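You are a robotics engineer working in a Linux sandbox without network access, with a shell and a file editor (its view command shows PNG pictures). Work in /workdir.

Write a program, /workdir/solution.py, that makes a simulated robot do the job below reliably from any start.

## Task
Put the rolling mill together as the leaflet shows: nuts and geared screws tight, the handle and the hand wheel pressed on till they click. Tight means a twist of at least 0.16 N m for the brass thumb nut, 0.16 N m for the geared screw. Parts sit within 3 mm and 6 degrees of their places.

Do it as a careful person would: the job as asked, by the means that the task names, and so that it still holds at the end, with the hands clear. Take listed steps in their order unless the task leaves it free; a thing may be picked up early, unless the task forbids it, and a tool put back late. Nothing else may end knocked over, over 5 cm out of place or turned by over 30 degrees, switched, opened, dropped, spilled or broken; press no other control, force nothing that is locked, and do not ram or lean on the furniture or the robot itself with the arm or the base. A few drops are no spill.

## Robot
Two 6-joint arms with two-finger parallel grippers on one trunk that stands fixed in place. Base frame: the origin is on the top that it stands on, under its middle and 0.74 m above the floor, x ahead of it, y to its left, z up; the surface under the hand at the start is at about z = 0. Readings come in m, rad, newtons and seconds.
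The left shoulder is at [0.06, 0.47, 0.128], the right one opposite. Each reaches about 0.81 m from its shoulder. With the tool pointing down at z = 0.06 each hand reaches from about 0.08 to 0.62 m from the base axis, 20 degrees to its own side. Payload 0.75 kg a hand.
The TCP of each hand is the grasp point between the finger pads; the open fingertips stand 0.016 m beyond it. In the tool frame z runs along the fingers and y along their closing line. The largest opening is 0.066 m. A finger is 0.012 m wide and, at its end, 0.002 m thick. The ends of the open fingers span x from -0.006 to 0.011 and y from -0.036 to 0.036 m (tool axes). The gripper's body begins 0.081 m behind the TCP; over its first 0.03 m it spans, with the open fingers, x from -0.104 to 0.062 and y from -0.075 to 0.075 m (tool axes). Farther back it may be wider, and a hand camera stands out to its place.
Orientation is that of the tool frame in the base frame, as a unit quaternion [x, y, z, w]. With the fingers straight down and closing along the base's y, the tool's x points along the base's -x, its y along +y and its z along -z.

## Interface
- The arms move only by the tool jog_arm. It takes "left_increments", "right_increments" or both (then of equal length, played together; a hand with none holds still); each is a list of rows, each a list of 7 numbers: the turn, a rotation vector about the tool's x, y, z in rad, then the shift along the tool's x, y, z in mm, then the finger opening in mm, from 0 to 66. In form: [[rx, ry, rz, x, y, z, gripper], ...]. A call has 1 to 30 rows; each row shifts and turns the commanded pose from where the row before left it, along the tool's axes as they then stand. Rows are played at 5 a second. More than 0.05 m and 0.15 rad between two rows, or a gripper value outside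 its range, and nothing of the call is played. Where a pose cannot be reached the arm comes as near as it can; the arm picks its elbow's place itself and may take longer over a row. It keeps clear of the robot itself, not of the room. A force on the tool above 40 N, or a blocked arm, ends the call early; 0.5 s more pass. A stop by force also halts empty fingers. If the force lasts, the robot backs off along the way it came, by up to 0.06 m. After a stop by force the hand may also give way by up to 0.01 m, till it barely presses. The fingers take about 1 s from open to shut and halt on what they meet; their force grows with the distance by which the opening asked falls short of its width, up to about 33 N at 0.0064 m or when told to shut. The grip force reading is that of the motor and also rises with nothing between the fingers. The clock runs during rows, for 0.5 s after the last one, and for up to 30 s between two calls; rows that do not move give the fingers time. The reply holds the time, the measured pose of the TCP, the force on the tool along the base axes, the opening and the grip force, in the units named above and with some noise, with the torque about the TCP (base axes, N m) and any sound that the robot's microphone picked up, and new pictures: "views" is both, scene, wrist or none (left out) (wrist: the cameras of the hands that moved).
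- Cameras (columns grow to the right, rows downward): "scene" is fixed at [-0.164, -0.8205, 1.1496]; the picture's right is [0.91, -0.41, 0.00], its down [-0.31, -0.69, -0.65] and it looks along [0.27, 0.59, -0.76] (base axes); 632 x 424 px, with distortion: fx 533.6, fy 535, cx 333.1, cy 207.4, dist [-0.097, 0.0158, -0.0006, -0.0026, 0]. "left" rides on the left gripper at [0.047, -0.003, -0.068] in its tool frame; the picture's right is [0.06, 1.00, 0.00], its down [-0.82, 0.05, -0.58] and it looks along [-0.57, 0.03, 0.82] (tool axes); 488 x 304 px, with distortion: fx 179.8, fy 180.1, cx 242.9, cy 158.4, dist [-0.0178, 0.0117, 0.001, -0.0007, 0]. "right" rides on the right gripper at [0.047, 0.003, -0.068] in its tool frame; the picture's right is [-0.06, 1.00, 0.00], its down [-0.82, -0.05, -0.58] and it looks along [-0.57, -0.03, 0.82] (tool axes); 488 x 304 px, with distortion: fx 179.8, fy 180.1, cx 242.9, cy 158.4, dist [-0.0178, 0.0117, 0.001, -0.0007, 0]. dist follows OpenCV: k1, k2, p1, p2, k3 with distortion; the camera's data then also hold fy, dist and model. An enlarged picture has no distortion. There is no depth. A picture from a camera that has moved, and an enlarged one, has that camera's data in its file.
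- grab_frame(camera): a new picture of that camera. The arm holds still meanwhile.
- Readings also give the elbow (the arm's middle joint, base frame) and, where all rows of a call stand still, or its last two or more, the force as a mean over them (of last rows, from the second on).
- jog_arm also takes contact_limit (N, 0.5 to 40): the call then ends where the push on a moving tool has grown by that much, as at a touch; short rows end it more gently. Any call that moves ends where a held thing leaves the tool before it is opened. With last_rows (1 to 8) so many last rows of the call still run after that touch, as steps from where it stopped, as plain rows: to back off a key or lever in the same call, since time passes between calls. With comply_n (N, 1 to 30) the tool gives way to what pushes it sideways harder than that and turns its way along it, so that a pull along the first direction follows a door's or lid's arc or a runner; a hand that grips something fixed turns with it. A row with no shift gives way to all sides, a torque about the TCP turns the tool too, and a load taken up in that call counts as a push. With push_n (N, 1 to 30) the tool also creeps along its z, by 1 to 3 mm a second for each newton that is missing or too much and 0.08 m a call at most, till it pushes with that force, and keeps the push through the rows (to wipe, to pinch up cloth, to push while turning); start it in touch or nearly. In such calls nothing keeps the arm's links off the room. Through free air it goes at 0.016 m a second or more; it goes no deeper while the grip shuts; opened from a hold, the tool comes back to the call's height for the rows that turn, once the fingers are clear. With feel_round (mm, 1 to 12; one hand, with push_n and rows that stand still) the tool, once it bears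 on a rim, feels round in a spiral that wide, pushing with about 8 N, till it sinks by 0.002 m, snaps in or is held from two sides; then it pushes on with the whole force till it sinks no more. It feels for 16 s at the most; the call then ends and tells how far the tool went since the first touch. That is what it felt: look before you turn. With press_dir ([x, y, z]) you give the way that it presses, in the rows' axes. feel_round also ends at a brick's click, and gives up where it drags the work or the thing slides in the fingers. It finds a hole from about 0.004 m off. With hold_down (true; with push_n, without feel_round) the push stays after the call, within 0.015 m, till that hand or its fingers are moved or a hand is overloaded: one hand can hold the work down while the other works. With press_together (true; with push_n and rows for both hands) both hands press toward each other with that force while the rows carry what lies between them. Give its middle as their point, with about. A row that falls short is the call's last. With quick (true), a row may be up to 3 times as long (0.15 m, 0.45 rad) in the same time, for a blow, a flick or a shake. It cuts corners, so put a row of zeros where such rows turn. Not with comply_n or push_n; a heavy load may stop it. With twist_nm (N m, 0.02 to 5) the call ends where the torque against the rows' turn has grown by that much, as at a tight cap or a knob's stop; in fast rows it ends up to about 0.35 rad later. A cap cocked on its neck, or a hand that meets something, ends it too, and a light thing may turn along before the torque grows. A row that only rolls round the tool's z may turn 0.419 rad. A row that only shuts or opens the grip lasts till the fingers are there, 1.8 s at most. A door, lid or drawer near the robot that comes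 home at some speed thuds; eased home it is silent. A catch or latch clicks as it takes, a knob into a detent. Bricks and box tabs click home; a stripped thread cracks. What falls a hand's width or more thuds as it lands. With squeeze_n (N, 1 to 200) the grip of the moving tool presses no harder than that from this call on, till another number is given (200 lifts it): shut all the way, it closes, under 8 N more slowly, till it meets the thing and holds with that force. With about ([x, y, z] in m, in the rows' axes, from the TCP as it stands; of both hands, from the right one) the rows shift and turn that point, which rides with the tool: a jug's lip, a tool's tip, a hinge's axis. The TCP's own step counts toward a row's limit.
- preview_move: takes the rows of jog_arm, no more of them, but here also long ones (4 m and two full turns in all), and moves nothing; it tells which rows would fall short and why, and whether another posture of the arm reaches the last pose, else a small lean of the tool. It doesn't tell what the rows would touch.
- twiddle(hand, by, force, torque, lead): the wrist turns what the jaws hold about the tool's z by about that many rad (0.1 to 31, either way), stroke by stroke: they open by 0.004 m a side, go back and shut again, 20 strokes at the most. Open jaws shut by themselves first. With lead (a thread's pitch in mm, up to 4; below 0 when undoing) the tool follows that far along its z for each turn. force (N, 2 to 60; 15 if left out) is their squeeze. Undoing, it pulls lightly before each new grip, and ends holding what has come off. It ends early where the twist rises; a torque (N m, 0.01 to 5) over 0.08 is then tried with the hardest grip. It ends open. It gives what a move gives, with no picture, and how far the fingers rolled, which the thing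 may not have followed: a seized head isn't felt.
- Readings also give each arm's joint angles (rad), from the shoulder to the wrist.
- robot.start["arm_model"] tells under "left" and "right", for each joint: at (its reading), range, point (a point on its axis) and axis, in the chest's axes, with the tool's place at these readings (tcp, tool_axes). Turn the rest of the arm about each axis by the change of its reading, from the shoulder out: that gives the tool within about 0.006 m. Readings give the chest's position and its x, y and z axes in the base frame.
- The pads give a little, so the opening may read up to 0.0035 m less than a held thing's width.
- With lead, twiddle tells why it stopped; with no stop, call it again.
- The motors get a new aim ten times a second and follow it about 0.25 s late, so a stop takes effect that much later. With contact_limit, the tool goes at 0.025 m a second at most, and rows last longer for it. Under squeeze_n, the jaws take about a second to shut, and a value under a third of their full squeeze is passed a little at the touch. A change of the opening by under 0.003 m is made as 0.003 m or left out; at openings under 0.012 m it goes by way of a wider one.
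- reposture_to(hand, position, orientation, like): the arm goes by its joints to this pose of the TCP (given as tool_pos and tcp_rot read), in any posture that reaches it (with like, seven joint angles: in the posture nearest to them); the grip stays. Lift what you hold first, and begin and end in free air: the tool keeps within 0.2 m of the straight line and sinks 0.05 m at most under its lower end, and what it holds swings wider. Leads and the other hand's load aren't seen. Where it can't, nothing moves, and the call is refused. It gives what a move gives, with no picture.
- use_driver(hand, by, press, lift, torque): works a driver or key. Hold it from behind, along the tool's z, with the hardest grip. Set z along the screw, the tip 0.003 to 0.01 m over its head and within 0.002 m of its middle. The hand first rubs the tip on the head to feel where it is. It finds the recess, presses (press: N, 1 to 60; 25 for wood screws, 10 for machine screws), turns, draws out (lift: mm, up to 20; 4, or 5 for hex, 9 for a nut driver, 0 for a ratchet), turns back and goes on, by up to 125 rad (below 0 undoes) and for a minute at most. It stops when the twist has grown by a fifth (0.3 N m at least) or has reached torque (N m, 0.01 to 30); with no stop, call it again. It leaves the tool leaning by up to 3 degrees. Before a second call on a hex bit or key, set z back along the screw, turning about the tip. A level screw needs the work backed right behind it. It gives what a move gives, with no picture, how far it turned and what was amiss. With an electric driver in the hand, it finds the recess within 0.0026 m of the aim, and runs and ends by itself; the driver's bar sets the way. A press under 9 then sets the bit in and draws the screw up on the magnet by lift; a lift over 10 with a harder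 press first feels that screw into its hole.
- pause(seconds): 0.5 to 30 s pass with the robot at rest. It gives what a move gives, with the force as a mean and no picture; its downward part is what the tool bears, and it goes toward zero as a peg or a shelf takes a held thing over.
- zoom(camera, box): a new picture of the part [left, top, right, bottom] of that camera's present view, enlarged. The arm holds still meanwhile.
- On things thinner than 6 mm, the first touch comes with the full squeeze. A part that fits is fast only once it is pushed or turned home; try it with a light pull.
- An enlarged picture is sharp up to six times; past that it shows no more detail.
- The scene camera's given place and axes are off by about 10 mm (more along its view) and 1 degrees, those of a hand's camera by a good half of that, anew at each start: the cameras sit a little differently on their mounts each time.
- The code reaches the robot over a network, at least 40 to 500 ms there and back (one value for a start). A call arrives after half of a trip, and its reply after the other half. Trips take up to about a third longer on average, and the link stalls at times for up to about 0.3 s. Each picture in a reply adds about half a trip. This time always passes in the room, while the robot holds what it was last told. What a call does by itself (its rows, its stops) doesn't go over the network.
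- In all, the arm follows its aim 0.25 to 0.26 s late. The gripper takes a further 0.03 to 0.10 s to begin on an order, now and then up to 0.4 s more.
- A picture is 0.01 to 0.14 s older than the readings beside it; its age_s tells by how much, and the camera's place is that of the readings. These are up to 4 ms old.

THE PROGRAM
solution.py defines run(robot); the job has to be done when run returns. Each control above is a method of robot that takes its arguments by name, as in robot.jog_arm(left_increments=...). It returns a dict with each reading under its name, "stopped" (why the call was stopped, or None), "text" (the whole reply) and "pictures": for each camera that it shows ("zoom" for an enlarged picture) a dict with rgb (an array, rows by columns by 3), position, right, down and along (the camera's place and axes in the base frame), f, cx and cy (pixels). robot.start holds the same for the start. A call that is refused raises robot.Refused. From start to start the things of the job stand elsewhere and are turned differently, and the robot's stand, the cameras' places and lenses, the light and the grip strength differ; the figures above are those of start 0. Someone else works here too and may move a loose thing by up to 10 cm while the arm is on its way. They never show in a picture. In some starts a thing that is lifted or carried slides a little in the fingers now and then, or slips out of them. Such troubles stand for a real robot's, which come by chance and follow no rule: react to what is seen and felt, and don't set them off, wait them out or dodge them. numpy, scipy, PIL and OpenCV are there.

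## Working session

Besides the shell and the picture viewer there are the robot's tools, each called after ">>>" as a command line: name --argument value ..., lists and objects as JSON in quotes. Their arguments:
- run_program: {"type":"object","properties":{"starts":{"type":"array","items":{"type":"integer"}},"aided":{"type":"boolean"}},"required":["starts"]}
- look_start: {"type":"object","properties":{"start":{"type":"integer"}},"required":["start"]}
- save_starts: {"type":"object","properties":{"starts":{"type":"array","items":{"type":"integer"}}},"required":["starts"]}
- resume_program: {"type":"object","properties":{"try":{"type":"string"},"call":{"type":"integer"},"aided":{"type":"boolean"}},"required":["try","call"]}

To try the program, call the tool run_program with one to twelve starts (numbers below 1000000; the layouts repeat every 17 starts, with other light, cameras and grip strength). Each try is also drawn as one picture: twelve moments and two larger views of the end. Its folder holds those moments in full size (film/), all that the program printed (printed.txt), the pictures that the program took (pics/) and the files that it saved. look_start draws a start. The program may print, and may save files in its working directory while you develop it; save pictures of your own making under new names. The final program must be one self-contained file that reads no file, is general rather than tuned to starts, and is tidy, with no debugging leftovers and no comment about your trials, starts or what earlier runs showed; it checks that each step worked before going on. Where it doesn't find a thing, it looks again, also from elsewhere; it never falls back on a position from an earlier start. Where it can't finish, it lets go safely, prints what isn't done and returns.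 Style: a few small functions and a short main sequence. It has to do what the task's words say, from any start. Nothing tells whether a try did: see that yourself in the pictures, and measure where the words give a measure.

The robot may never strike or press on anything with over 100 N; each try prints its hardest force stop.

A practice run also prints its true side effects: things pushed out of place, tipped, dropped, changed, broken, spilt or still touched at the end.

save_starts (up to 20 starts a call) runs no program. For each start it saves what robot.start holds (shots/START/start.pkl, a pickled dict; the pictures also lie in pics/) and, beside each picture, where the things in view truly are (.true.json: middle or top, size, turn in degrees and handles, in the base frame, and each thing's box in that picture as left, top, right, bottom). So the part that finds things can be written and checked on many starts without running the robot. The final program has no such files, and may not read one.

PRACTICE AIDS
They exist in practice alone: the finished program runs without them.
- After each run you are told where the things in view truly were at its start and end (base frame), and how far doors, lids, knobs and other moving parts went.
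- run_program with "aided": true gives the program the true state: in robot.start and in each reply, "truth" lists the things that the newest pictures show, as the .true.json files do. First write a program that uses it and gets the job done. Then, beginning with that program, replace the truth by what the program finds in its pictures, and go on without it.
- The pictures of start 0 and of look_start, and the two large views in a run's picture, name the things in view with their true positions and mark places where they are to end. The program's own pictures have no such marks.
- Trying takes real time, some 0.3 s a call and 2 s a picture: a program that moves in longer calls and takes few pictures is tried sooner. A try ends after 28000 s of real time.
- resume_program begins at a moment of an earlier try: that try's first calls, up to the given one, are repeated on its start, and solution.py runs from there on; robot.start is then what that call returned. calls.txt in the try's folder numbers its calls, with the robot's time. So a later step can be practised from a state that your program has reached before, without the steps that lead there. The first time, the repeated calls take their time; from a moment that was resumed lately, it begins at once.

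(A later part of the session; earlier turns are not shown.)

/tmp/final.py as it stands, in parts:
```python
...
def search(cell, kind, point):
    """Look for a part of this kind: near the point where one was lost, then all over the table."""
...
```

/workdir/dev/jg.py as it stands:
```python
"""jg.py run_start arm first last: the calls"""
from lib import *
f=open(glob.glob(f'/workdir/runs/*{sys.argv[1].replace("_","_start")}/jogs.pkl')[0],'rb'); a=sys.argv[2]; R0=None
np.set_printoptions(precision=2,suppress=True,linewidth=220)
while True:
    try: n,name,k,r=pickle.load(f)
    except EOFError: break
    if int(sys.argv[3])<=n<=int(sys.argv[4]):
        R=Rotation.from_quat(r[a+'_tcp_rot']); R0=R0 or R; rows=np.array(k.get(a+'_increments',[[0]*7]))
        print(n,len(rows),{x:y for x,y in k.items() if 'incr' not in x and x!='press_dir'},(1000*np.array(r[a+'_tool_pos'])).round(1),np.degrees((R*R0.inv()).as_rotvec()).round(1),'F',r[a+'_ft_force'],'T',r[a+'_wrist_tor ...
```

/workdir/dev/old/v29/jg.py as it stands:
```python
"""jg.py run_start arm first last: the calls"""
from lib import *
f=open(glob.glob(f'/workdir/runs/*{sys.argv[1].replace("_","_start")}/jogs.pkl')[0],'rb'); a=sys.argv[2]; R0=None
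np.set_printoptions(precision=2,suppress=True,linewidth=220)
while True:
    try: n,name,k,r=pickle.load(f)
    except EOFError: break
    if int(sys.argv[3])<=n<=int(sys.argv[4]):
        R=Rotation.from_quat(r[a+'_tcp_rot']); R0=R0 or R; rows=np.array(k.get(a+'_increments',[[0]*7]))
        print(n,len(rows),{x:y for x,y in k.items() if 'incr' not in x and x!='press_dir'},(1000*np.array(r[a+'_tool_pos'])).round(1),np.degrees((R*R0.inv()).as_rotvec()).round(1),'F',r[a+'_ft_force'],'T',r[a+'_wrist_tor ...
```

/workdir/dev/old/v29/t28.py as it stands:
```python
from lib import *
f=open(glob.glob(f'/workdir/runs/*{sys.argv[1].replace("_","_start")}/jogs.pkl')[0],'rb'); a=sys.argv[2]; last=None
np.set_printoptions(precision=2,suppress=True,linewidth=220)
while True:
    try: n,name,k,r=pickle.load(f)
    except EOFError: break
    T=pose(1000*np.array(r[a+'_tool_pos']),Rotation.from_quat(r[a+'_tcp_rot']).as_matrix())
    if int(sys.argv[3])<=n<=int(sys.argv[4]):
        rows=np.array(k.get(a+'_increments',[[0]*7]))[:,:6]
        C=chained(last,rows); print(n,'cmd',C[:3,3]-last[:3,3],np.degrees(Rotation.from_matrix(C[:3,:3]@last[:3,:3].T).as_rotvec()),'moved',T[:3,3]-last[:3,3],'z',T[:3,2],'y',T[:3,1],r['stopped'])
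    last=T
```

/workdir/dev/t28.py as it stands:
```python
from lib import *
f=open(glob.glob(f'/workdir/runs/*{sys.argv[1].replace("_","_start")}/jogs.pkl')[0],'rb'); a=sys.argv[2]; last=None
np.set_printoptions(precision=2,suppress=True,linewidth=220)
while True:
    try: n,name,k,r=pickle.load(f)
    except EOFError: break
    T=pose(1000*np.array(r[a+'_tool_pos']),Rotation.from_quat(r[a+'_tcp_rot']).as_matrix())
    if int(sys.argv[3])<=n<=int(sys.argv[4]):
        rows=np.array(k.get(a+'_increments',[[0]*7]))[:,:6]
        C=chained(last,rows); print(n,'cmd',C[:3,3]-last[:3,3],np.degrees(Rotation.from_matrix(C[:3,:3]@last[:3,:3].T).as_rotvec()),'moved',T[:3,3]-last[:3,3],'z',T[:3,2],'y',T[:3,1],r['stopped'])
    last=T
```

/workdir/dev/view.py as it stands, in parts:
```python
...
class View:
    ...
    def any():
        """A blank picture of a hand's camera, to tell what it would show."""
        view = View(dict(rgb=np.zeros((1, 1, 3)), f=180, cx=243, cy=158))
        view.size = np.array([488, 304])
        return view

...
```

```bash
cd /workdir/dev; grep -a "STEP 11" -A400 ../runs/030_start95/out.txt | grep -av guesses | cut -c1-260 | head -150
```

```text
[363 715s v140] STEP 11
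[363 715s v140] PLAN washer [ 274. -213.   18.] right 3.4 w 17.6 tilt 23 23 drop 7.0 direct 
[365 724s v141]   identify washer ('washer', 0.74, array([ 1.51,  0.46, -0.01]), 180)
[368 728s v142]   at part 0.95 [ 0.8 -0.   0.3  0.2  0.3  0.3] [0.3 0.  2. ]
[369 730s v142]   gripped 16.9 of 17.6 force 33.1
[371 733s v143]   in hand 0.96 16.6 [-0.1  0.3 -0.1 -0.1 -0.   0. ]
[376 742s v145]   look True mill 0.85 [ 1.  -0.5  1.  -0.1 -0.2 -0.1] load 0.94 [-0.   0.1  0.1  0.3  0.  -0. ] [-1.05 -0.68 28.06]
[377 745s v145]   near [ 1.47 -0.   20.92] 0.21
[378 747s v145]   sink [ 0.21  0.46 16.45] to 11 [ 3.9 10.9  3.7]
[379 747s v146]   short 0.91 [-0.   0.1  0.1  0.  -0.  -0. ] [ 0.11  0.5  16.38]
[380 766s v146]    > jog_arm the right tool went since the first touch: [-0.0009, -0.0004, 0.0]
[380 766s v146]   felt [-0.84  0.02  5.18] [ 1.3 -2.3  8.8]
[381 767s v146]   relax [ 1.1 -2.4  2.5] [292.02 102.89 147.67]
[381 767s v146]   relaxed [ 0.1  -0.11  5.29] [ 1.1 -2.4  2.5]
[386 773s v148]   inspect 0.75 [ 0.15 -0.31 -0.61] [-0.6  0.1  0. ]
[386 773s v148] checkpoint 11
[386 773s v148] cpu 2.8
[386 773s v148] STEP 12
[386 773s v148] PLAN washer [ 232. -213.   18.] right 2.1 w 17.6 tilt 8 7 drop 5.0 direct 
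[388 782s v149]   identify washer ('washer', 0.84, array([ 1.28,  0.16, -0.05]), 0)
[393 789s v150]   at part 0.94 [ 1.5 -0.1  0.9  0.1  0.5 -0.2] [-0.2  1.1 -3.7]
[394 790s v150]   gripped 16.6 of 17.6 force 33.7
[396 793s v151]   in hand 0.9 16.6 [-0.   0.8 -1.4 -1.   0.5 -0. ]
[400 801s v153]   look True mill 0.67 [ 0.2  0.4  0.5  0.1  0.1 -0.1] load 0.92 [-0.  -0.4 -0.4 -0.2  0.3 -0. ] [-0.95  1.39 33.79]
[401 805s v153]   near [-1.69  0.15 21.08] 0.36
[402 807s v153]   sink [-1.72 -1.55 16.79] to 11 [4.3 8.  4. ]
[403 807s v154]   short 0.95 [-0.  -0.2 -0.3 -0.1 -0.2  0. ] [-1.9  -1.39 16.5 ]
[404 824s v154]    > jog_arm the right tool went since the first touch: [-0.0004, -0.0029, -0.0077]
[404 824s v154] SLIP [ 0.74 -1.56  8.62]
[415 844s v160] MISHAP the washer is not in the mill [342.  12. 206.]
[425 872s v163]   identify washer ('washer', 0.22, array([  4.94, -22.06,   1.62]), 12)
[427 881s v164]   identify washer ('washer', 0.19, array([ 18.15, -11.9 ,  -7.37]), 20)
[430 894s v165]   identify washer ('washer', 0.31, array([ 8.02, -1.62,  0.55]), 69)
[434 909s v166]   identify washer ('washer', 0.14, array([ 1.04, -0.81,  2.43]), 57)
[436 911s v167]   identify washer ('washer', 0.15, array([-16.62, -11.33,  -7.59]), 13)
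[436 911s v167] odd washer [([231.0, -84.0, 11.0], 0.19, 55), ([251.0, 15.0, 11.0], 0.31, 69), ([239.0, -84.0, 11.0], 0.14, 55), ([227.0, -85.0, 10.0], 0.15, 54), ([470.0, -111.0, 14.0], 0.71, 65)]
[436 911s v167] search 0 []
[444 939s v170]   identify washer ('washer', 0.16, array([-5.39,  8.  ,  3.93]), 3)
[446 950s v171]   identify washer ('washer', 0.23, array([-4.68,  6.63,  9.24]), 84)
[449 961s v172]   identify washer ('washer', 0.22, array([26.97, -6.33, -9.72]), 0)
[449 961s v172] odd washer [([343.0, -33.0, 23.0], 0.23, 80), ([250.0, 15.0, 11.0], 0.22, 69), ([470.0, -111.0, 14.0], 0.71, 65), ([223.0, -85.0, 10.0], 0.63, 55), ([219.0, -84.0, 12.0], 0.6, 55)]
[449 961s v172] search 1 []
[513 1091s v203]   identify washer ('washer', 0.37, array([-9.22, -3.63,  0.08]), 52)
[515 1095s v204]   identify washer ('washer', 0.71, array([ 1.62,  0.91, -0.03]), 55)
[515 1095s v204] odd washer [([346.0, -424.0, 4.0], 0.71, 55), ([263.0, -309.0, 17.0], 0.57, 69), ([347.0, -424.0, 7.0], 0.54, 65), ([341.0, -422.0, 8.0], 0.5, 74), ([282.0, 18.0, 20.0], 0.47, 67)]
[515 1095s v204] survey 1 [('hand wheel', [254.0, -319.0, 37.0], np.float64(0.79), 89), ('geared screw', [340.0, -220.0, 38.0], np.float64(0.79), 0), ('brass gear', [340.0, -451.0, 15.0], np.float64(0.75), 0), ('handle', [161.0, -16.0, 9.0], np.float64(0.92), 
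[515 1095s v204] PLAN washer [ 346. -424.    4.] right 8.3 w 17.6 tilt 6 60 drop 9.0 direct BOLD
[518 1109s v205] MISHAP the washer is not where it was [ 345. -422.   42.]
[526 1127s v208]   identify washer ('washer', 0.65, array([-1.22, -0.12, -0.03]), 63)
[526 1127s v208] odd washer [([477.0, -347.0, 9.0], 0.65, 63), ([474.0, -350.0, 16.0], 0.72, 117), ([220.0, -371.0, 11.0], 0.61, 61), ([359.0, -436.0, 7.0], 0.59, 72), ([478.0, -353.0, 7.0], 0.0, 63)]
[526 1127s v208] search 0 [('washer', [477.0, -347.0, 9.0], 0.65, 63)]
[526 1127s v208] PLAN washer [ 477. -347.    9.] right 13.0 w 17.6 tilt 41 23 drop 3.0 direct 
[529 1140s v209] MISHAP the washer is not where it was [ 511. -350.   35.]
[537 1156s v212]   identify washer None
[539 1158s v213]   identify washer None
[541 1160s v214]   identify washer ('washer', 0.25, array([-0.38,  1.14, -0.03]), 88)
[543 1164s v215]   identify washer ('washer', 0.29, array([-0.29,  1.52,  0.11]), 88)
[545 1169s v216]   identify washer ('washer', 0.97, array([-0.51, -0.1 , -0.35]), 84)
[545 1169s v216] odd washer [([477.0, -354.0, 8.0], 0.0, 92), ([477.0, -354.0, 8.0], 0.0, 92), ([477.0, -330.0, 8.0], 0.25, 93), ([477.0, -242.0, 9.0], 0.29, 91), ([476.0, -178.0, 8.0], 0.97, 84)]
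[545 1169s v216] search 0 [('washer', [476.0, -178.0, 8.0], 0.97, 84)]
[545 1169s v216] PLAN washer [ 476. -178.    8.] right 33.6 w 17.6 tilt 15 83 drop 3.0 direct 
[548 1180s v217] MISHAP the washer is not where it was [ 491. -172.   45.]
[557 1208s v220]   identify washer ('washer', 0.4, array([ 6.69, -9.92,  0.21]), 0)
[560 1218s v221]   identify washer ('washer', 0.29, array([-11.76,  -2.2 ,   0.13]), 0)
[563 1232s v222]   identify washer ('washer', 0.27, array([ 3.28, 19.71, -9.07]), 0)
[565 1234s v223]   identify washer None
[568 1245s v224]   identify washer ('washer', 0.38, array([-10.4 ,  12.55,  -9.37]), 0)
[570 1249s v225]   identify washer ('washer', 0.54, array([-0.93, -0.15,  0.02]), 55)
[572 1253s v226]   identify washer ('washer', 0.21, array([-0.53,  0.9 , -0.96]), 98)
[572 1253s v226] odd washer [([447.0, 34.0, 10.0], 0.27, 41), ([445.0, 39.0, 4.0], 0.0, 39), ([551.0, -288.0, 6.0], 0.66, 30), ([419.0, -54.0, 11.0], 0.54, 54), ([476.0, -209.0, 9.0], 0.21, 97)]
[572 1253s v226] search 0 []
[579 1274s v229]   identify washer None
[581 1276s v230]   identify washer None
[583 1284s v231]   identify washer ('washer', 0.35, array([0.33, 0.57, 0.01]), 50)
[585 1286s v232]   identify washer ('washer', 0.58, array([-2.21,  8.17, -3.82]), 0)
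[585 1286s v232] odd washer [([417.0, -56.0, 11.0], 0.35, 50), ([417.0, -52.0, 7.0], 0.73, 49), ([371.0, -20.0, 1.0], 0.58, 0), ([419.0, -56.0, 11.0], 0.71, 54), ([520.0, -270.0, 9.0], 0.7, 74)]
[585 1286s v232] search 1 [('washer', [371.0, -20.0, 1.0], 0.58, 0)]
[585 1286s v232] no plan washer [371. -20.   1.] 0
[593 1337s v235]   identify washer ('washer', 0.03, array([ 4.11,  5.43, -0.67]), 3)
[596 1347s v236]   identify washer ('washer', 0.62, array([1.39, 5.98, 0.03]), 2)
[596 1347s v236] search 0 [('washer', [278.0, -23.0, 1.0], 0.62, 2)]
[596 1347s v236] no plan washer [278. -23.   1.] 2
[603 1399s v239]   identify washer ('washer', 0.2, array([15.04, -4.67, -0.23]), 0)
[607 1418s v240]   identify washer ('washer', 0.38, array([4.72, 7.94, 3.96]), 66)
[609 1420s v241]   identify washer ('washer', 0.45, array([4.64, 7.6 , 4.29]), 64)
[611 1424s v242]   identify washer ('washer', 0.4, array([ -9.58, -16.84,  -5.13]), 0)
[613 1426s v243]   identify washer ('washer', 0.34, array([-0.92,  0.24, -0.76]), 83)
[616 1439s v244]   identify washer ('washer', 0.23, array([-7.14,  0.26,  7.93]), 92)
[619 1452s v245]   identify washer None
[621 1458s v246]   identify washer ('washer', 0.41, array([ 0.16, -0.07,  0.07]), 62)
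[623 1461s v247]   identify washer ('washer', 0.88, array([-8.92,  5.04,  6.98]), 63)
[623 1461s v247] odd washer [([342.0, -4.0, 21.0], 0.45, 70), ([381.0, -8.0, 6.0], 0.34, 70), ([408.0, 56.0, 9.0], 0.23, 89), ([374.0, -26.0, 5.0], 0.0, 16), ([149.0, -38.0, 16.0], 0.88, 63)]
[623 1461s v247] search 0 [('washer', [149.0, -38.0, 16.0], 0.88, 63)]
[623 1461s v247] PLAN washer [149. -38.  16.] left 4.8 w 17.6 tilt 22 45 drop 5.0 direct 
[628 1490s v248] MISHAP the washer is not where it was [137. -41.  53.]
[637 1512s v251]   identify washer ('washer', 0.57, array([ 1.14,  3.71, -0.27]), 0)
[639 1514s v252]   identify washer ('washer', 0.6, array([0.24, 3.4 , 0.07]), 2)
[639 1514s v252] search 0 [('washer', [277.0, -25.0, 1.0], 0.6, 2)]
[639 1514s v252] no plan washer [277. -25.   1.] 2
[645 1566s v255]   identify washer ('washer', 0.27, array([-0.46, -0.67, -0.83]), 78)
[648 1578s v256]   identify washer ('washer', 0.34, array([-1.72, -9.67,  0.77]), 64)
[648 1578s v256] odd washer [([408.0, 56.0, 8.0], 0.77, 89), ([381.0, -8.0, 6.0], 0.27, 70), ([374.0, -27.0, 4.0], 0.86, 30), ([374.0, -27.0, 2.0], 0.88, 16), ([170.0, 6.0, 10.0], 0.34, 67)]
[648 1578s v256] search 0 []
[658 1612s v259]   identify washer ('washer', 0.12, array([-9.33, -4.92,  6.68]), 7)
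[661 1632s v260]   identify washer ('washer', 0.28, array([8.33, 6.13, 4.35]), 82)
[664 1644s v261]   identify washer ('washer', 0.2, array([ 2.62, -6.94,  6.04]), 40)
[667 1656s v262]   identify washer ('washer', 0.36, array([ 3.8 , 15.91, -8.91]), 1)
[669 1660s v263]   identify washer ('washer', 0.42, array([-2.09,  0.09, -1.6 ]), 62)
[669 1660s v263] odd washer [([332.0, -12.0, 23.0], 0.28, 79), ([279.0, 171.0, 8.0], 0.2, 45), ([375.0, -27.0, -0.0], 0.76, 3), ([373.0, -28.0, 5.0], 0.74, 16), ([162.0, -34.0, 10.0], 0.42, 62)]
[669 1660s v263] search 1 []
[731 1754s v293] tilted hand wheel [ 255. -320.   37.] 0.74 0.76 91
[731 1754s v293] tilted geared screw [ 339. -220.   38.] 0.72 0.61 2
[731 1754s v293] tilted geared screw [ 545. -277.   27.] 0.74 0.74 179
[731 1754s v293] odd washer [([267.0, -333.0, 9.0], 0.55, 98), ([152.0, 0.0, 8.0], 0.5, 82), ([355.0, 160.0, 9.0], 0.48, 73), ([446.0, 64.0, 2.0], 0.44, 15), ([279.0, -331.0, 18.0], 0.35, 58)]
[731 1754s v293] survey 2 [('hand wheel', [255.0, -320.0, 37.0], np.float64(0.74), 90), ('geared screw', [339.0, -220.0, 38.0], np.float64(0.72), 0), ('brass gear', [340.0, -451.0, 15.0], np.float64(0.81), 0), ('handle', [161.0, -15.0, 8.0], np.float64(0.89), 
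[793 1874s v323] tilted geared screw [ 544. -277.   27.] 0.68 0.72 179
[795 1910s v324]   identify washer ('washer', 0.67, array([-0.09, -0.66,  0.  ]), 69)
[795 1910s v324] odd washer [([694.0, 266.0, 9.0], 0.71, 62), ([708.0, -135.0, 9.0], 0.73, 54), ([708.0, -135.0, 9.0], 0.72, 54), ([657.0, -551.0, 10.0], 0.67, 69), ([693.0, 266.0, 9.0], 0.64, 59)]
[795 1910s v324] survey 3 [('hand wheel', [254.0, -320.0, 37.0], np.float64(0.82), 90), ('geared screw', [340.0, -220.0, 38.0], np.float64(0.81), 0), ('brass gear', [339.0, -451.0, 15.0], np.float64(0.79), 0), ('handle', [161.0, -16.0, 8.0], np.float64(0.89), 
[795 1910s v324] PLAN washer [ 657. -551.   10.] right 6.2 w 17.6 tilt 19 53 drop 7.0 direct 
[799 1921s v325]   at part 0.6 [-0.8  0.1 -0.6 -0.2  0.4  0.1] [-0.2  0.2  8.2]
[800 1922s v325]   gripped 0.0 of 17.6 force 25.2
[800 1922s v325] MISHAP the fingers missed the washer [ 651. -564.   19.]
[806 1934s v327] odd washer [([713.0, -453.0, 9.0], 0.47, 53), ([722.0, -538.0, 8.0], 0.35, 45), ([720.0, -544.0, 8.0], 0.31, 91), ([718.0, -539.0, 8.0], 0.22, 76), ([714.0, -431.0, 10.0], 0.18, 76)]
[806 1934s v327] search 0 []
[808 1940s v328] odd washer [([723.0, -539.0, 9.0], 0.33, 45), ([721.0, -544.0, 8.0], 0.31, 91), ([718.0, -544.0, 8.0], 0.31, 75), ([718.0, -542.0, 8.0], 0.27, 60), ([715.0, -501.0, 10.0], 0.26, 68)]
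[808 1940s v328] search 1 []
[870 2039s v358] tilted brass gear [ 339. -451.   15.] 0.75 0.7 5
[870 2039s v358] tilted geared screw [ 545. -277.   26.] 0.73 0.74 179
[872 2073s v359]   identify washer ('washer', 0.92, array([-5.76, -4.1 ,  0.18]), 54)
[872 2073s v359] odd washer [([360.0, -557.0, 9.0], 0.92, 54), ([342.0, -425.0, 3.0], 0.62, 53), ([341.0, -423.0, 9.0], 0.52, 76), ([410.0, -28.0, -1.0], 0.47, 1), ([410.0, -30.0, 2.0], 0.45, 15)]
[872 2073s v359] survey 4 [('hand wheel', [254.0, -319.0, 37.0], np.float64(0.82), 89), ('geared screw', [340.0, -220.0, 38.0], np.float64(0.79), 0), ('brass gear', [339.0, -451.0, 15.0], np.float64(0.75), 0), ('handle', [161.0, -16.0, 9.0], np.float64(0.92), 
[872 2073s v359] PLAN washer [ 360. -557.    9.] right 3.2 w 17.6 tilt 32 23 drop 7.0 direct 
[875 2081s v360] MISHAP the washer is not where it was [ 359. -579.   41.]
[883 2101s v363]   identify washer None
[885 2103s v364]   identify washer ('washer', 0.57, array([-0.15,  0.41,  0.  ]), 51)
[887 2107s v365]   identify washer None
[889 2111s v366]   identify washer ('washer', 0.66, array([0.94, 2.42, 0.1 ]), 54)
[889 2111s v366] odd washer [([310.0, -370.0, 6.0], 0.0, 40), ([313.0, -372.0, 11.0], 0.0, 46), ([316.0, -374.0, 11.0], 0.7, 45), ([419.0, -370.0, 12.0], 0.66, 54), ([331.0, -373.0, 12.0], 0.5, 44)]
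[889 2111s v366] search 0 [('washer', [419.0, -370.0, 12.0], 0.66, 54)]
[889 2111s v366] PLAN washer [ 419. -370.   12.] right 4.4 w 17.6 tilt 31 23 drop 7.0 direct 
[892 2123s v367] MISHAP the washer is not where it was [ 419. -348.   43.]
[900 2140s v370]   identify washer ('washer', 0.47, array([-1.43, -3.91, -6.15]), 15)
[902 2142s v371]   identify washer ('washer', 0.49, array([ 0.21, -4.  , -4.44]), 18)
[904 2148s v372]   identify washer ('washer', 0.5, array([ 5.08, 13.57, -5.13]), 0)
[907 2157s v373]   identify washer ('washer', 0.35, array([-9.51,  7.84,  1.05]), 62)
[909 2163s v374]   identify washer ('washer', 0.71, array([-3.64, -1.92,  4.38]), 63)
[909 2163s v374] odd washer [([572.0, -274.0, 6.0], 0.35, 59), ([252.0, -369.0, 15.0], 0.71, 63), ([357.0, -428.0, 10.0], 0.66, 72), ([526.0, -295.0, 7.0], 0.61, 54), ([525.0, -295.0, 9.0], 0.6, 54)]
[909 2163s v374] search 0 [('washer', [252.0, -369.0, 15.0], 0.71, 63)]
[909 2163s v374] PLAN washer [ 252. -369.   15.] right 5.4 w 17.6 tilt 18 45 drop 5.0 direct 
```

```bash
cd /workdir/dev; export OMP_NUM_THREADS=1 OPENBLAS_NUM_THREADS=1; cat sv.py; python sv.py 3 1 030_95 151-162; python jg.py 030_95 right 400 407 | cut -c1-250; grep -aE "^ *(40[0-9])[ :]" ../runs/030_start95/calls.txt | cut -c1-300; python t28.py 030_95 right 401 407
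```

```text
"""sv.py RUNDIR cols scale n n n-m ... -> pics/m.png"""
import sys,cv2,glob
sys.path.insert(0,'/workdir/dev'); from showlog import sheet
ims=[];d=None
for a in sys.argv[3:]:
    if '_' in a: d=glob.glob(f'/workdir/runs/*{a.replace("_","_start")}')[0]; continue
    r=[int(x) for x in a.split('-')]
    ims+=[im[...,::-1] for n in range(r[0],r[-1]+1) if (im:=cv2.imread(f'{d}/views/{n:03d}.jpg')) is not None]
sheet(ims,'/workdir/pics/m.png',int(sys.argv[1]),float(sys.argv[2]))
401 9 {} [353.2  15.2 163.4] [0. 0. 0.] F [4.1, 8.6, 1.1] T [-0.08, 0.01, 0.01] q [ 1.04  0.74  0.65 -0.02  1.62  0.17] 0.0166 
402 7 {'contact_limit': 16} [351.5  15.  159.1] [0.5 0.1 0.2] F [4.3, 8.0, 4.0] T [-0.04, -0.02, -0.02] q [ 1.04  0.72  0.7  -0.02  1.58  0.17] 0.0166 
404 2 {'push_n': 6, 'feel_round': 3} [351.1  11.7 151.3] [ 2.4 -0.8  0.2] F [5.3, 8.6, 5.9] T [-0.02, -0.01, -0.02] q [ 1.03  0.65  0.86 -0.02  1.46  0.17] 0.0068 
405 2 {} [350.    8.9 149.6] [ 1.7 -0.4 -0. ] F [-0.6, 0.3, 0.7] T [0.1, -0.02, 0.0] q [ 1.03  0.65  0.86 -0.02  1.47  0.17] 0.0338 
406 6 {} [346.6   1.3 180.8] [ 0.6  0.4 -0.4] F [-4.5, -6.3, -2.5] T [0.07, -0.08, 0.0] q [ 1.03  0.65  0.75 -0.01  1.61  0.17] 0.0338 
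407 12 {} [346.6  11.7 195.7] [  7.5 -16.2 -51.2] F [0.6, -0.3, -3.3] T [0.05, 0.0, 0.08] q [ 1.17  0.65  0.76 -0.4   1.57  1.18] 0.0338 
400 802.0 s zoom
401 804.6 s jog_arm
402 806.8 s jog_arm
403 807.0 s zoom
404 824.5 s jog_arm
405 826.0 s jog_arm
406 827.9 s jog_arm
407 831.3 s jog_arm
408 831.5 s zoom
409 832.0 s zoom
401 cmd [-1.79 -2.01  2.52] [ 1.12 -0.21  0.28] moved [ -1.3   0.6 -12.8] z [ 0.09  0.09 -0.99] y [-0.76  0.65 -0.  ] None
402 cmd [ -0.02  -1.8  -10.16] [-0.05  0.33 -0.39] moved [-1.7 -0.2 -4.3] z [ 0.08  0.1  -0.99] y [-0.76  0.65  0.  ] None
404 cmd [0. 0. 0.] [0. 0. 0.] moved [-0.4 -3.3 -7.8] z [ 0.1   0.14 -0.99] y [-0.76  0.65  0.01] None
405 cmd [0. 0. 0.] [0. 0. 0.] moved [-1.1 -2.8 -1.7] z [ 0.09  0.12 -0.99] y [-0.76  0.65  0.01] None
406 cmd [-2.65 -5.97 35.34] [-0.52  0.35 -0.26] moved [-3.4 -7.6 31.2] z [ 0.08  0.1  -0.99] y [-0.76  0.65  0.01] None
407 cmd [-2.97 10.03 27.58] [  8.27 -16.37 -51.02] moved [ 0.  10.4 14.9] z [ 0.42 -0.01 -0.91] y [0.04 1.   0.  ] None
```

View /workdir/pics/m.png

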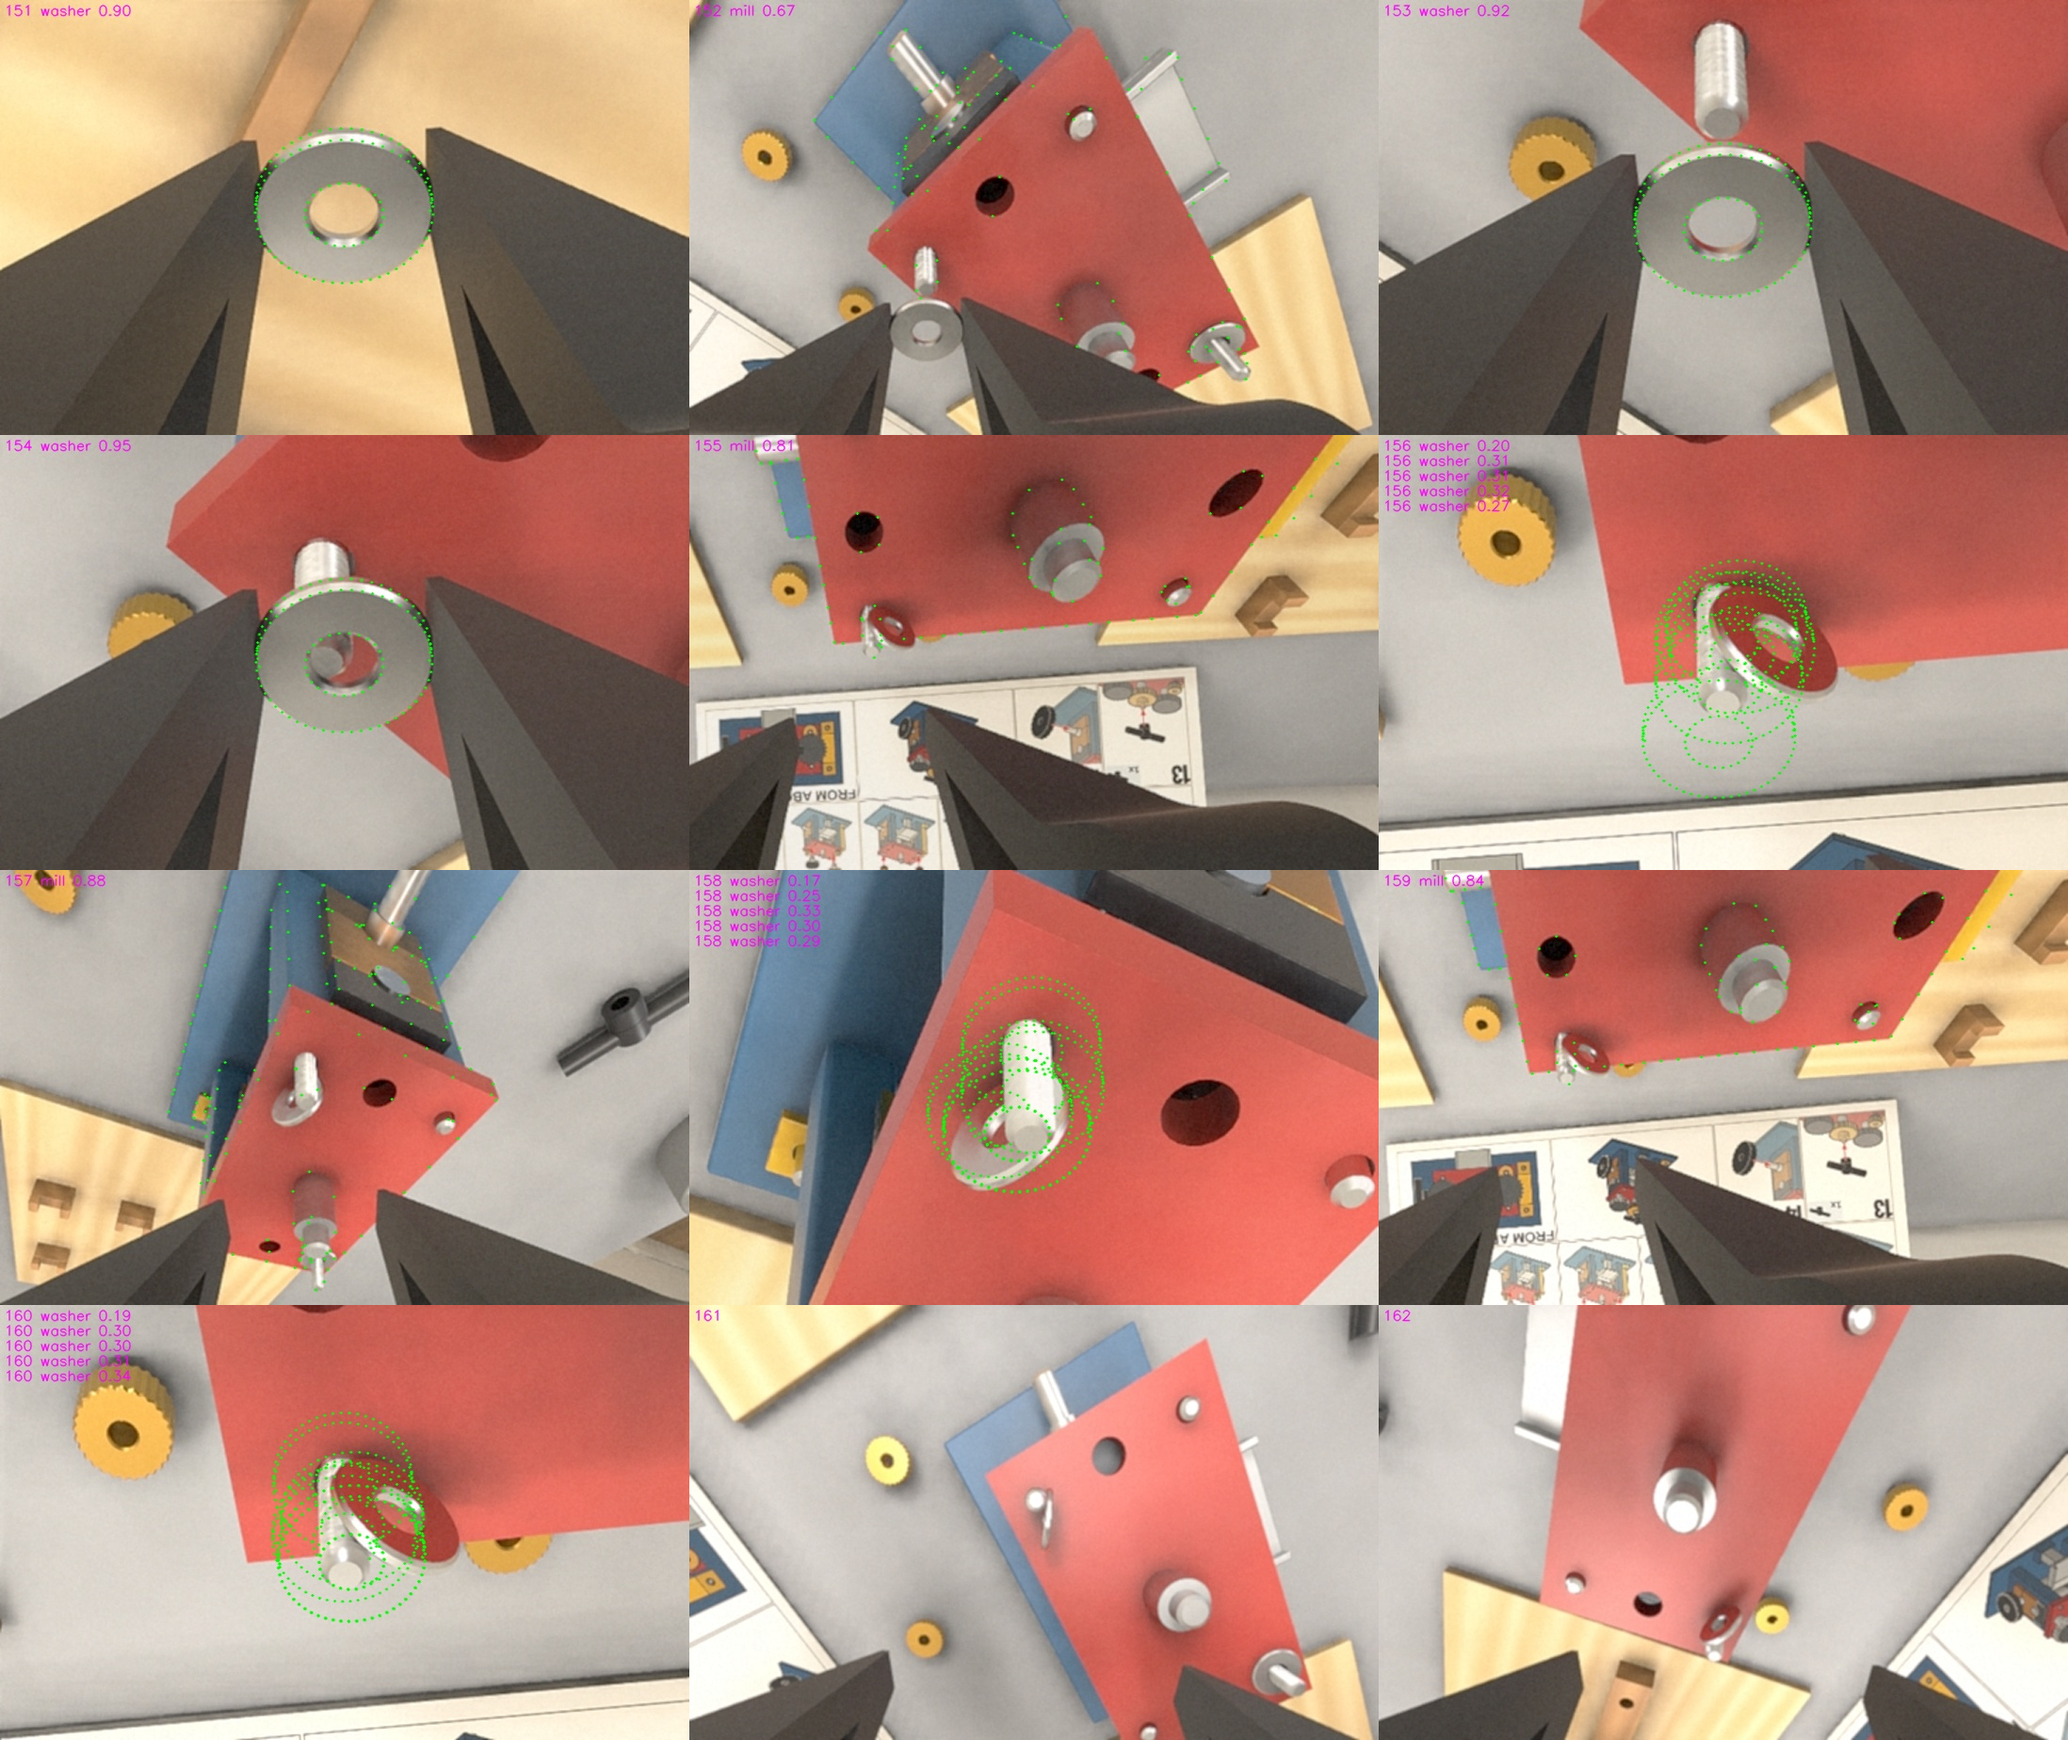

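View /workdir/runs/030_start95/film.png

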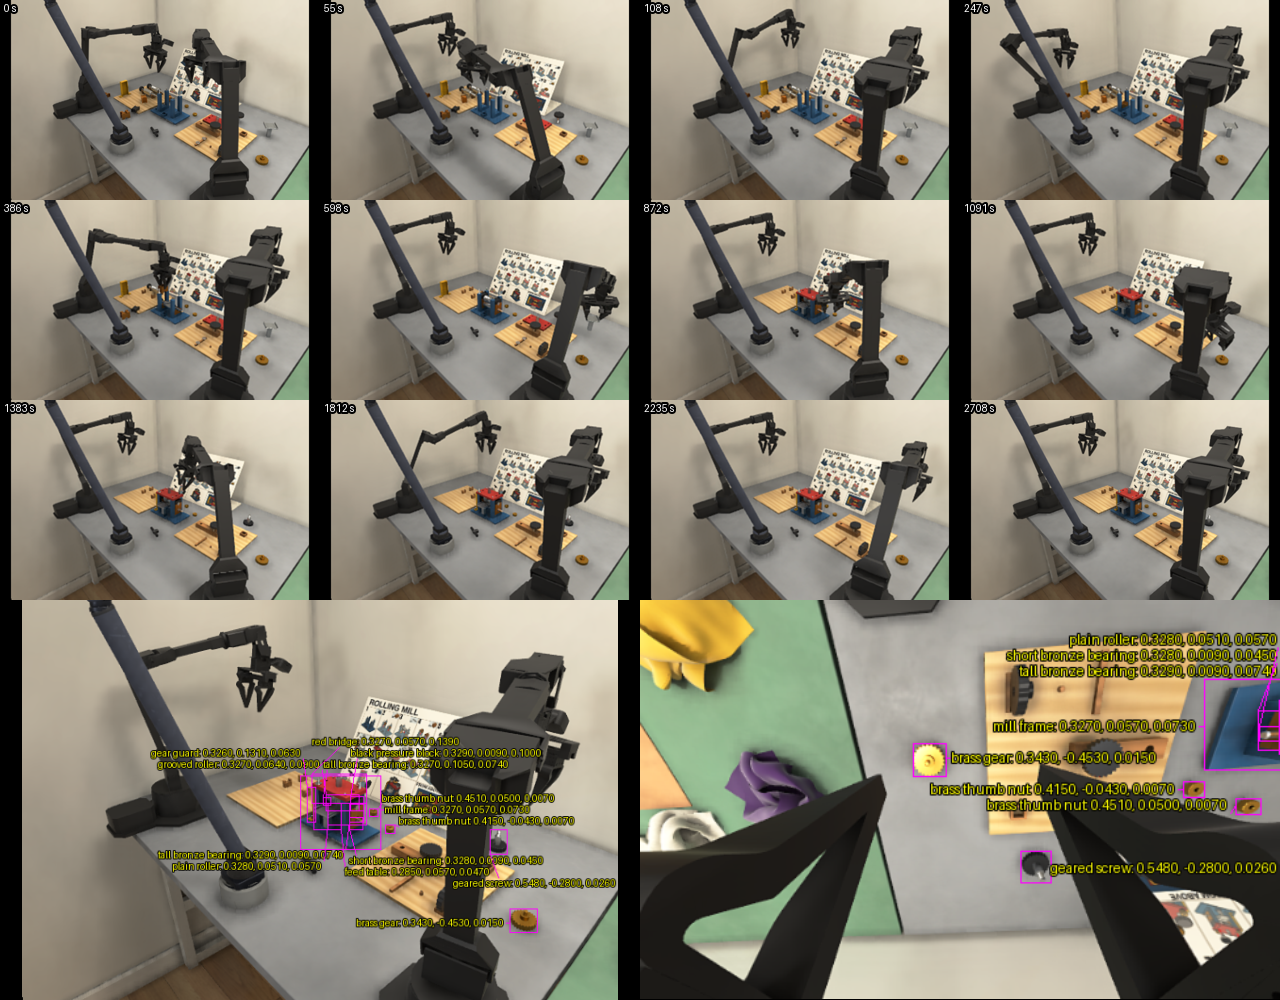

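```bash
cd /workdir/dev; cat > t35.py <<'E'
import glob,re,sys
want=sys.argv[1]
for f in sorted(glob.glob('/workdir/runs/0[23][0789]_start*/out.txt')):
    if '020_' in f: continue
    L=open(f,errors='replace').read().split('\n'); on=False; out=[]
    def flush():
        global out
        if out and (len(sys.argv)>2 or any(o[0] in 'fS' for o in out)): print(f.split('/')[3][:3]+f.split('/')[3][9:],' '.join(out)[:330])
        out=[]
    for l in L:
        if 'PLAN' in l:
            flush(); on='PLAN '+want in l
            if on: out.append(l.split(']')[2].split()[0][0].upper()+l.split('tilt')[1].split()[1])
        elif 'over ' in l: on=False
        elif on and re.search(r'  (sink|felt|near) |SLIP',l):
            v=[round(float(x),1) for x in l.split('[')[2].split(']')[0].split()]
            out.append(l.split('] ',1)[1].split()[0][0]+'(%g,%g,%g)'%tuple(v))
        elif on and 'MISHAP' in l: out.append('MISHAP')
    flush()
E
python t35.py washer all
```

```text
02734 R22 n(-0.4,0.7,22) s(-1,-0.4,10.4) s(-1,-0.7,5)
02734 R0 n(0.7,-0.6,22.1) s(-0.5,-1.2,12) s(-0.6,-1.5,2.2)
02735 R15 n(-1.5,-0.4,21.6) s(0,-1.1,16.5) f(-2.4,1.3,4.1)
02735 R0 n(-0.5,-0.3,21) s(-1,0.1,14.8) s(-0.9,-0.2,10.4) s(-0.9,-0.4,2.1)
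02736 R15 n(-0.1,-0.9,19.6) s(-0.2,-0.2,16.8) f(-1.6,0.7,4.4)
02736 R0 n(0.1,-1.6,21.8) s(-0.4,-0.2,13.8) s(-0.6,-0.3,2.2)
02738 R8 n(1.3,-0.7,27.1) n(1.6,-1.3,16.5) n(1.3,-1,16.4) s(0.7,-0.8,16.5) f(-1.6,0.9,1.6)
02738 R0 n(0,-0.1,22.7) s(-0.6,0.8,11.9) s(-1.1,1.2,2.9)
02739 R15 n(0.7,0.5,22.1) s(0.3,0.3,16.3) f(-1,0.1,3.8)
02739 R0 n(0.4,-0.2,20.3) s(-0.6,-0.8,8.2) s(-0.8,-1.2,2.1)
02741 R22 n(0.2,-0.4,20.5) s(-0.8,0.4,10.2) s(-0.5,0.2,4.7)
02741 R7 n(-0.3,-0.9,21.3) s(-0.9,-0.1,13.7) s(-1,0.3,3.9)
02744 R23 n(-0.8,0,21) s(-0.6,-3.4,16.6) S(2.2,-1.3,11.4)
02744 L0 MISHAP
02744 R23 n(-1.2,-0.1,21.2) s(-1.1,-0.2,15.9) f(-3.4,1.3,11.4) s(-2.6,1.4,10.8) f(-3.5,1.6,1.9)
02744 R45 MISHAP
02744 R23 MISHAP
02744 L30 n(1.4,0,17.9) s(3.9,1.4,17.8) f(7.8,5.6,7) MISHAP
02744 L0 n(1.1,0.1,22.6) s(0.2,-0.2,9.8) s(-0.2,-0.3,0.8)
02746 R22 n(1,0.4,17.1) s(-0.1,0.8,16.9) f(-3.2,1.1,3.9)
02746 R8 n(0.1,-0.4,18.9) s(-1.2,0.4,12.4) s(-1,0.4,6.3)
02747 R22 n(0.9,0.2,20.6) s(0.5,1.7,17.2) f(-0.8,0.5,3)
02747 R0 n(-0.3,0.4,18.9) s(-0.5,-0.3,11.8) s(-0.3,-0.4,1.8)
02750 R15 n(0.9,0.8,27) n(-0.1,1.6,20.8) s(0.5,0.6,17.1) f(-2.1,0.2,3.8)
02750 R0 n(-1.9,0,21.2) n(1,0,19.7) s(0.6,0.4,16.9) f(-1.5,-0.1,-1)
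02851 R22 n(0.7,-0.8,19.2) s(-0.5,-0,13.3) s(-0.7,-0,6)
02851 R0 n(-1.1,0.5,21.6) s(-0.5,0.2,10.8) s(-0.3,0.2,1.7)
02855 R8 n(0,0.3,20.6) s(0.3,0.6,16.7) f(-1.8,0.3,3.3)
02855 R0 n(-1.1,-0.1,21.6) s(-0.5,-0,12.2) s(-0.5,0.1,2.2)
02858 R22 n(0.2,-0.1,20.8) s(-1,0.4,14.2) s(-1.3,0.6,5.6)
02858 R8 n(0.1,-0.1,17) s(0.1,-0.2,16.9) f(-1.2,0.8,3.3)
02860 R22 n(0.9,0.7,20.3) s(-0.1,0.9,17) f(-2.4,0.5,4.1)
02860 R8 n(-0.3,-0.8,20.9) s(-1,0.3,14.8) s(-0.9,0.1,11.3) s(-0.8,0.2,3.4)
02972 R8 n(0.8,0.3,21.5) s(-0.2,-0.2,16.6) f(-1.9,0.8,2.1)
02972 R0 n(0.5,0.3,21.3) s(-1.1,0.5,14.3) s(-0.9,0.8,2.1)
02974 R15 n(0.2,-0.1,30.3) n(0.5,0.4,18.2) s(0.5,0.1,16) f(-0.8,0.3,3.2)
02974 R8 n(-0.2,-0.2,20.7) s(-0.5,0.5,15.9) f(-0.5,1.1,2.1)
02979 R23 n(0.5,-0,21.9) s(-0.6,0.4,12.3) s(-0.3,0.4,5.7)
02979 R8 n(0.3,-0.8,21.9) s(0.1,-0.6,16.6) f(-0.2,0.8,1.5)
02983 R15 n(-0.5,-1,20.2) s(-0.3,-0.3,17) f(-2.7,1.5,2.7)
02983 R0 n(1.7,0.4,30.3) n(0.1,-0.8,21.6) s(-1,-0.7,12) s(-0.6,-0.9,2.1)
030100 R15 n(-0.1,-0.3,18.8) s(-0.9,0.5,12.1) s(-0.9,0.4,4)
030100 R0 n(1.4,1.6,22.1) n(-0.8,-1.1,20.8) s(-1.1,-1.2,17.4) f(-1.8,0.7,4.3)
030101 R15 n(-1.3,-0.6,20.8) s(0.2,-0.3,16.5) f(-2.1,-0.1,4.2)
030101 R0 n(-0.4,-1,21.7) s(0.1,0.2,10.7) s(0.2,0,3.5)
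03085 R23 n(1.5,-0.7,19.8) s(-0.5,-0.3,11.7) s(-0.6,-0.7,6)
03085 R7 n(0.2,-1.1,19.9) s(-0.2,-0.4,12.1) s(-0.2,-0.7,3.4)
03086 R15 n(-0.3,0.2,20.7) s(-0.1,0.2,14.3) s(-0.2,0.2,5.5)
03086 R0 n(-0.6,0.1,20.5) s(-0.6,-1,12.7) s(-0.6,-0.8,2.4)
03087 R15 n(0.2,0.1,20) s(-0.7,0,12) s(-0.5,-0.1,2.8)
03087 R0 n(0.8,-0.9,19.2) s(-0,-0.6,16.1) f(-1.2,-0.7,1.6)
03088 R23 n(0.2,0.3,20.2) s(-0.5,0.3,13.5) s(-0.2,0.7,5)
03088 R8 n(-1.2,-0.5,22) s(-0.1,0,16.3) f(-1.4,1.4,0.6)
03090 R15 n(-0.3,-0.2,20.8) s(-0.3,0.1,17) f(-1.5,1.2,5.2)
03090 R0 n(0.2,0.2,19.4) s(0.4,0,16.8) f(-0.7,-0.1,3.9)
03093 R8 n(0.6,-0.2,21.5) s(-0.7,0.2,13.5) s(-0.9,0.5,4.1)
03093 R0 n(-0.4,-0.4,22.8) s(-0.2,0.4,11.8) s(-0.6,0,3.2)
03095 R23 n(1.5,-0,20.9) s(0.2,0.5,16.4) f(-0.8,0,5.2)
03095 R7 n(-1.7,0.1,21.1) s(-1.7,-1.6,16.8) S(0.7,-1.6,8.6) MISHAP
03095 R60 MISHAP
03095 R23 MISHAP
03095 R83 MISHAP
03095 L45 MISHAP
03095 R53 MISHAP
03095 R23 MISHAP
03095 R23 MISHAP
03095 R45 MISHAP
03095 R60 MISHAP
03097 R23 n(-0,-0.7,17.4) s(-0.4,-0.1,14.1) s(-0.3,-0,5.8)
03097 R7 n(0.5,0.1,20.6) s(1,-0.2,16.8) f(-1.4,0.8,2.2)
03098 R23 n(0.3,0.3,20.2) s(-0.4,0,13.6) s(-0.5,0.1,5.1)
03098 R8 n(-0.4,-0.2,21.6) s(-0.2,0.3,11.2) s(-0.3,0.5,1.9)
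03099 R23 n(0.3,0.6,19.7) s(-1.3,0.1,15.9) f(-2.4,0.3,2.9)
03099 R8 n(0,-0.6,21.9) s(-0.7,-0.1,11.6) s(-0.3,-0,4)
```

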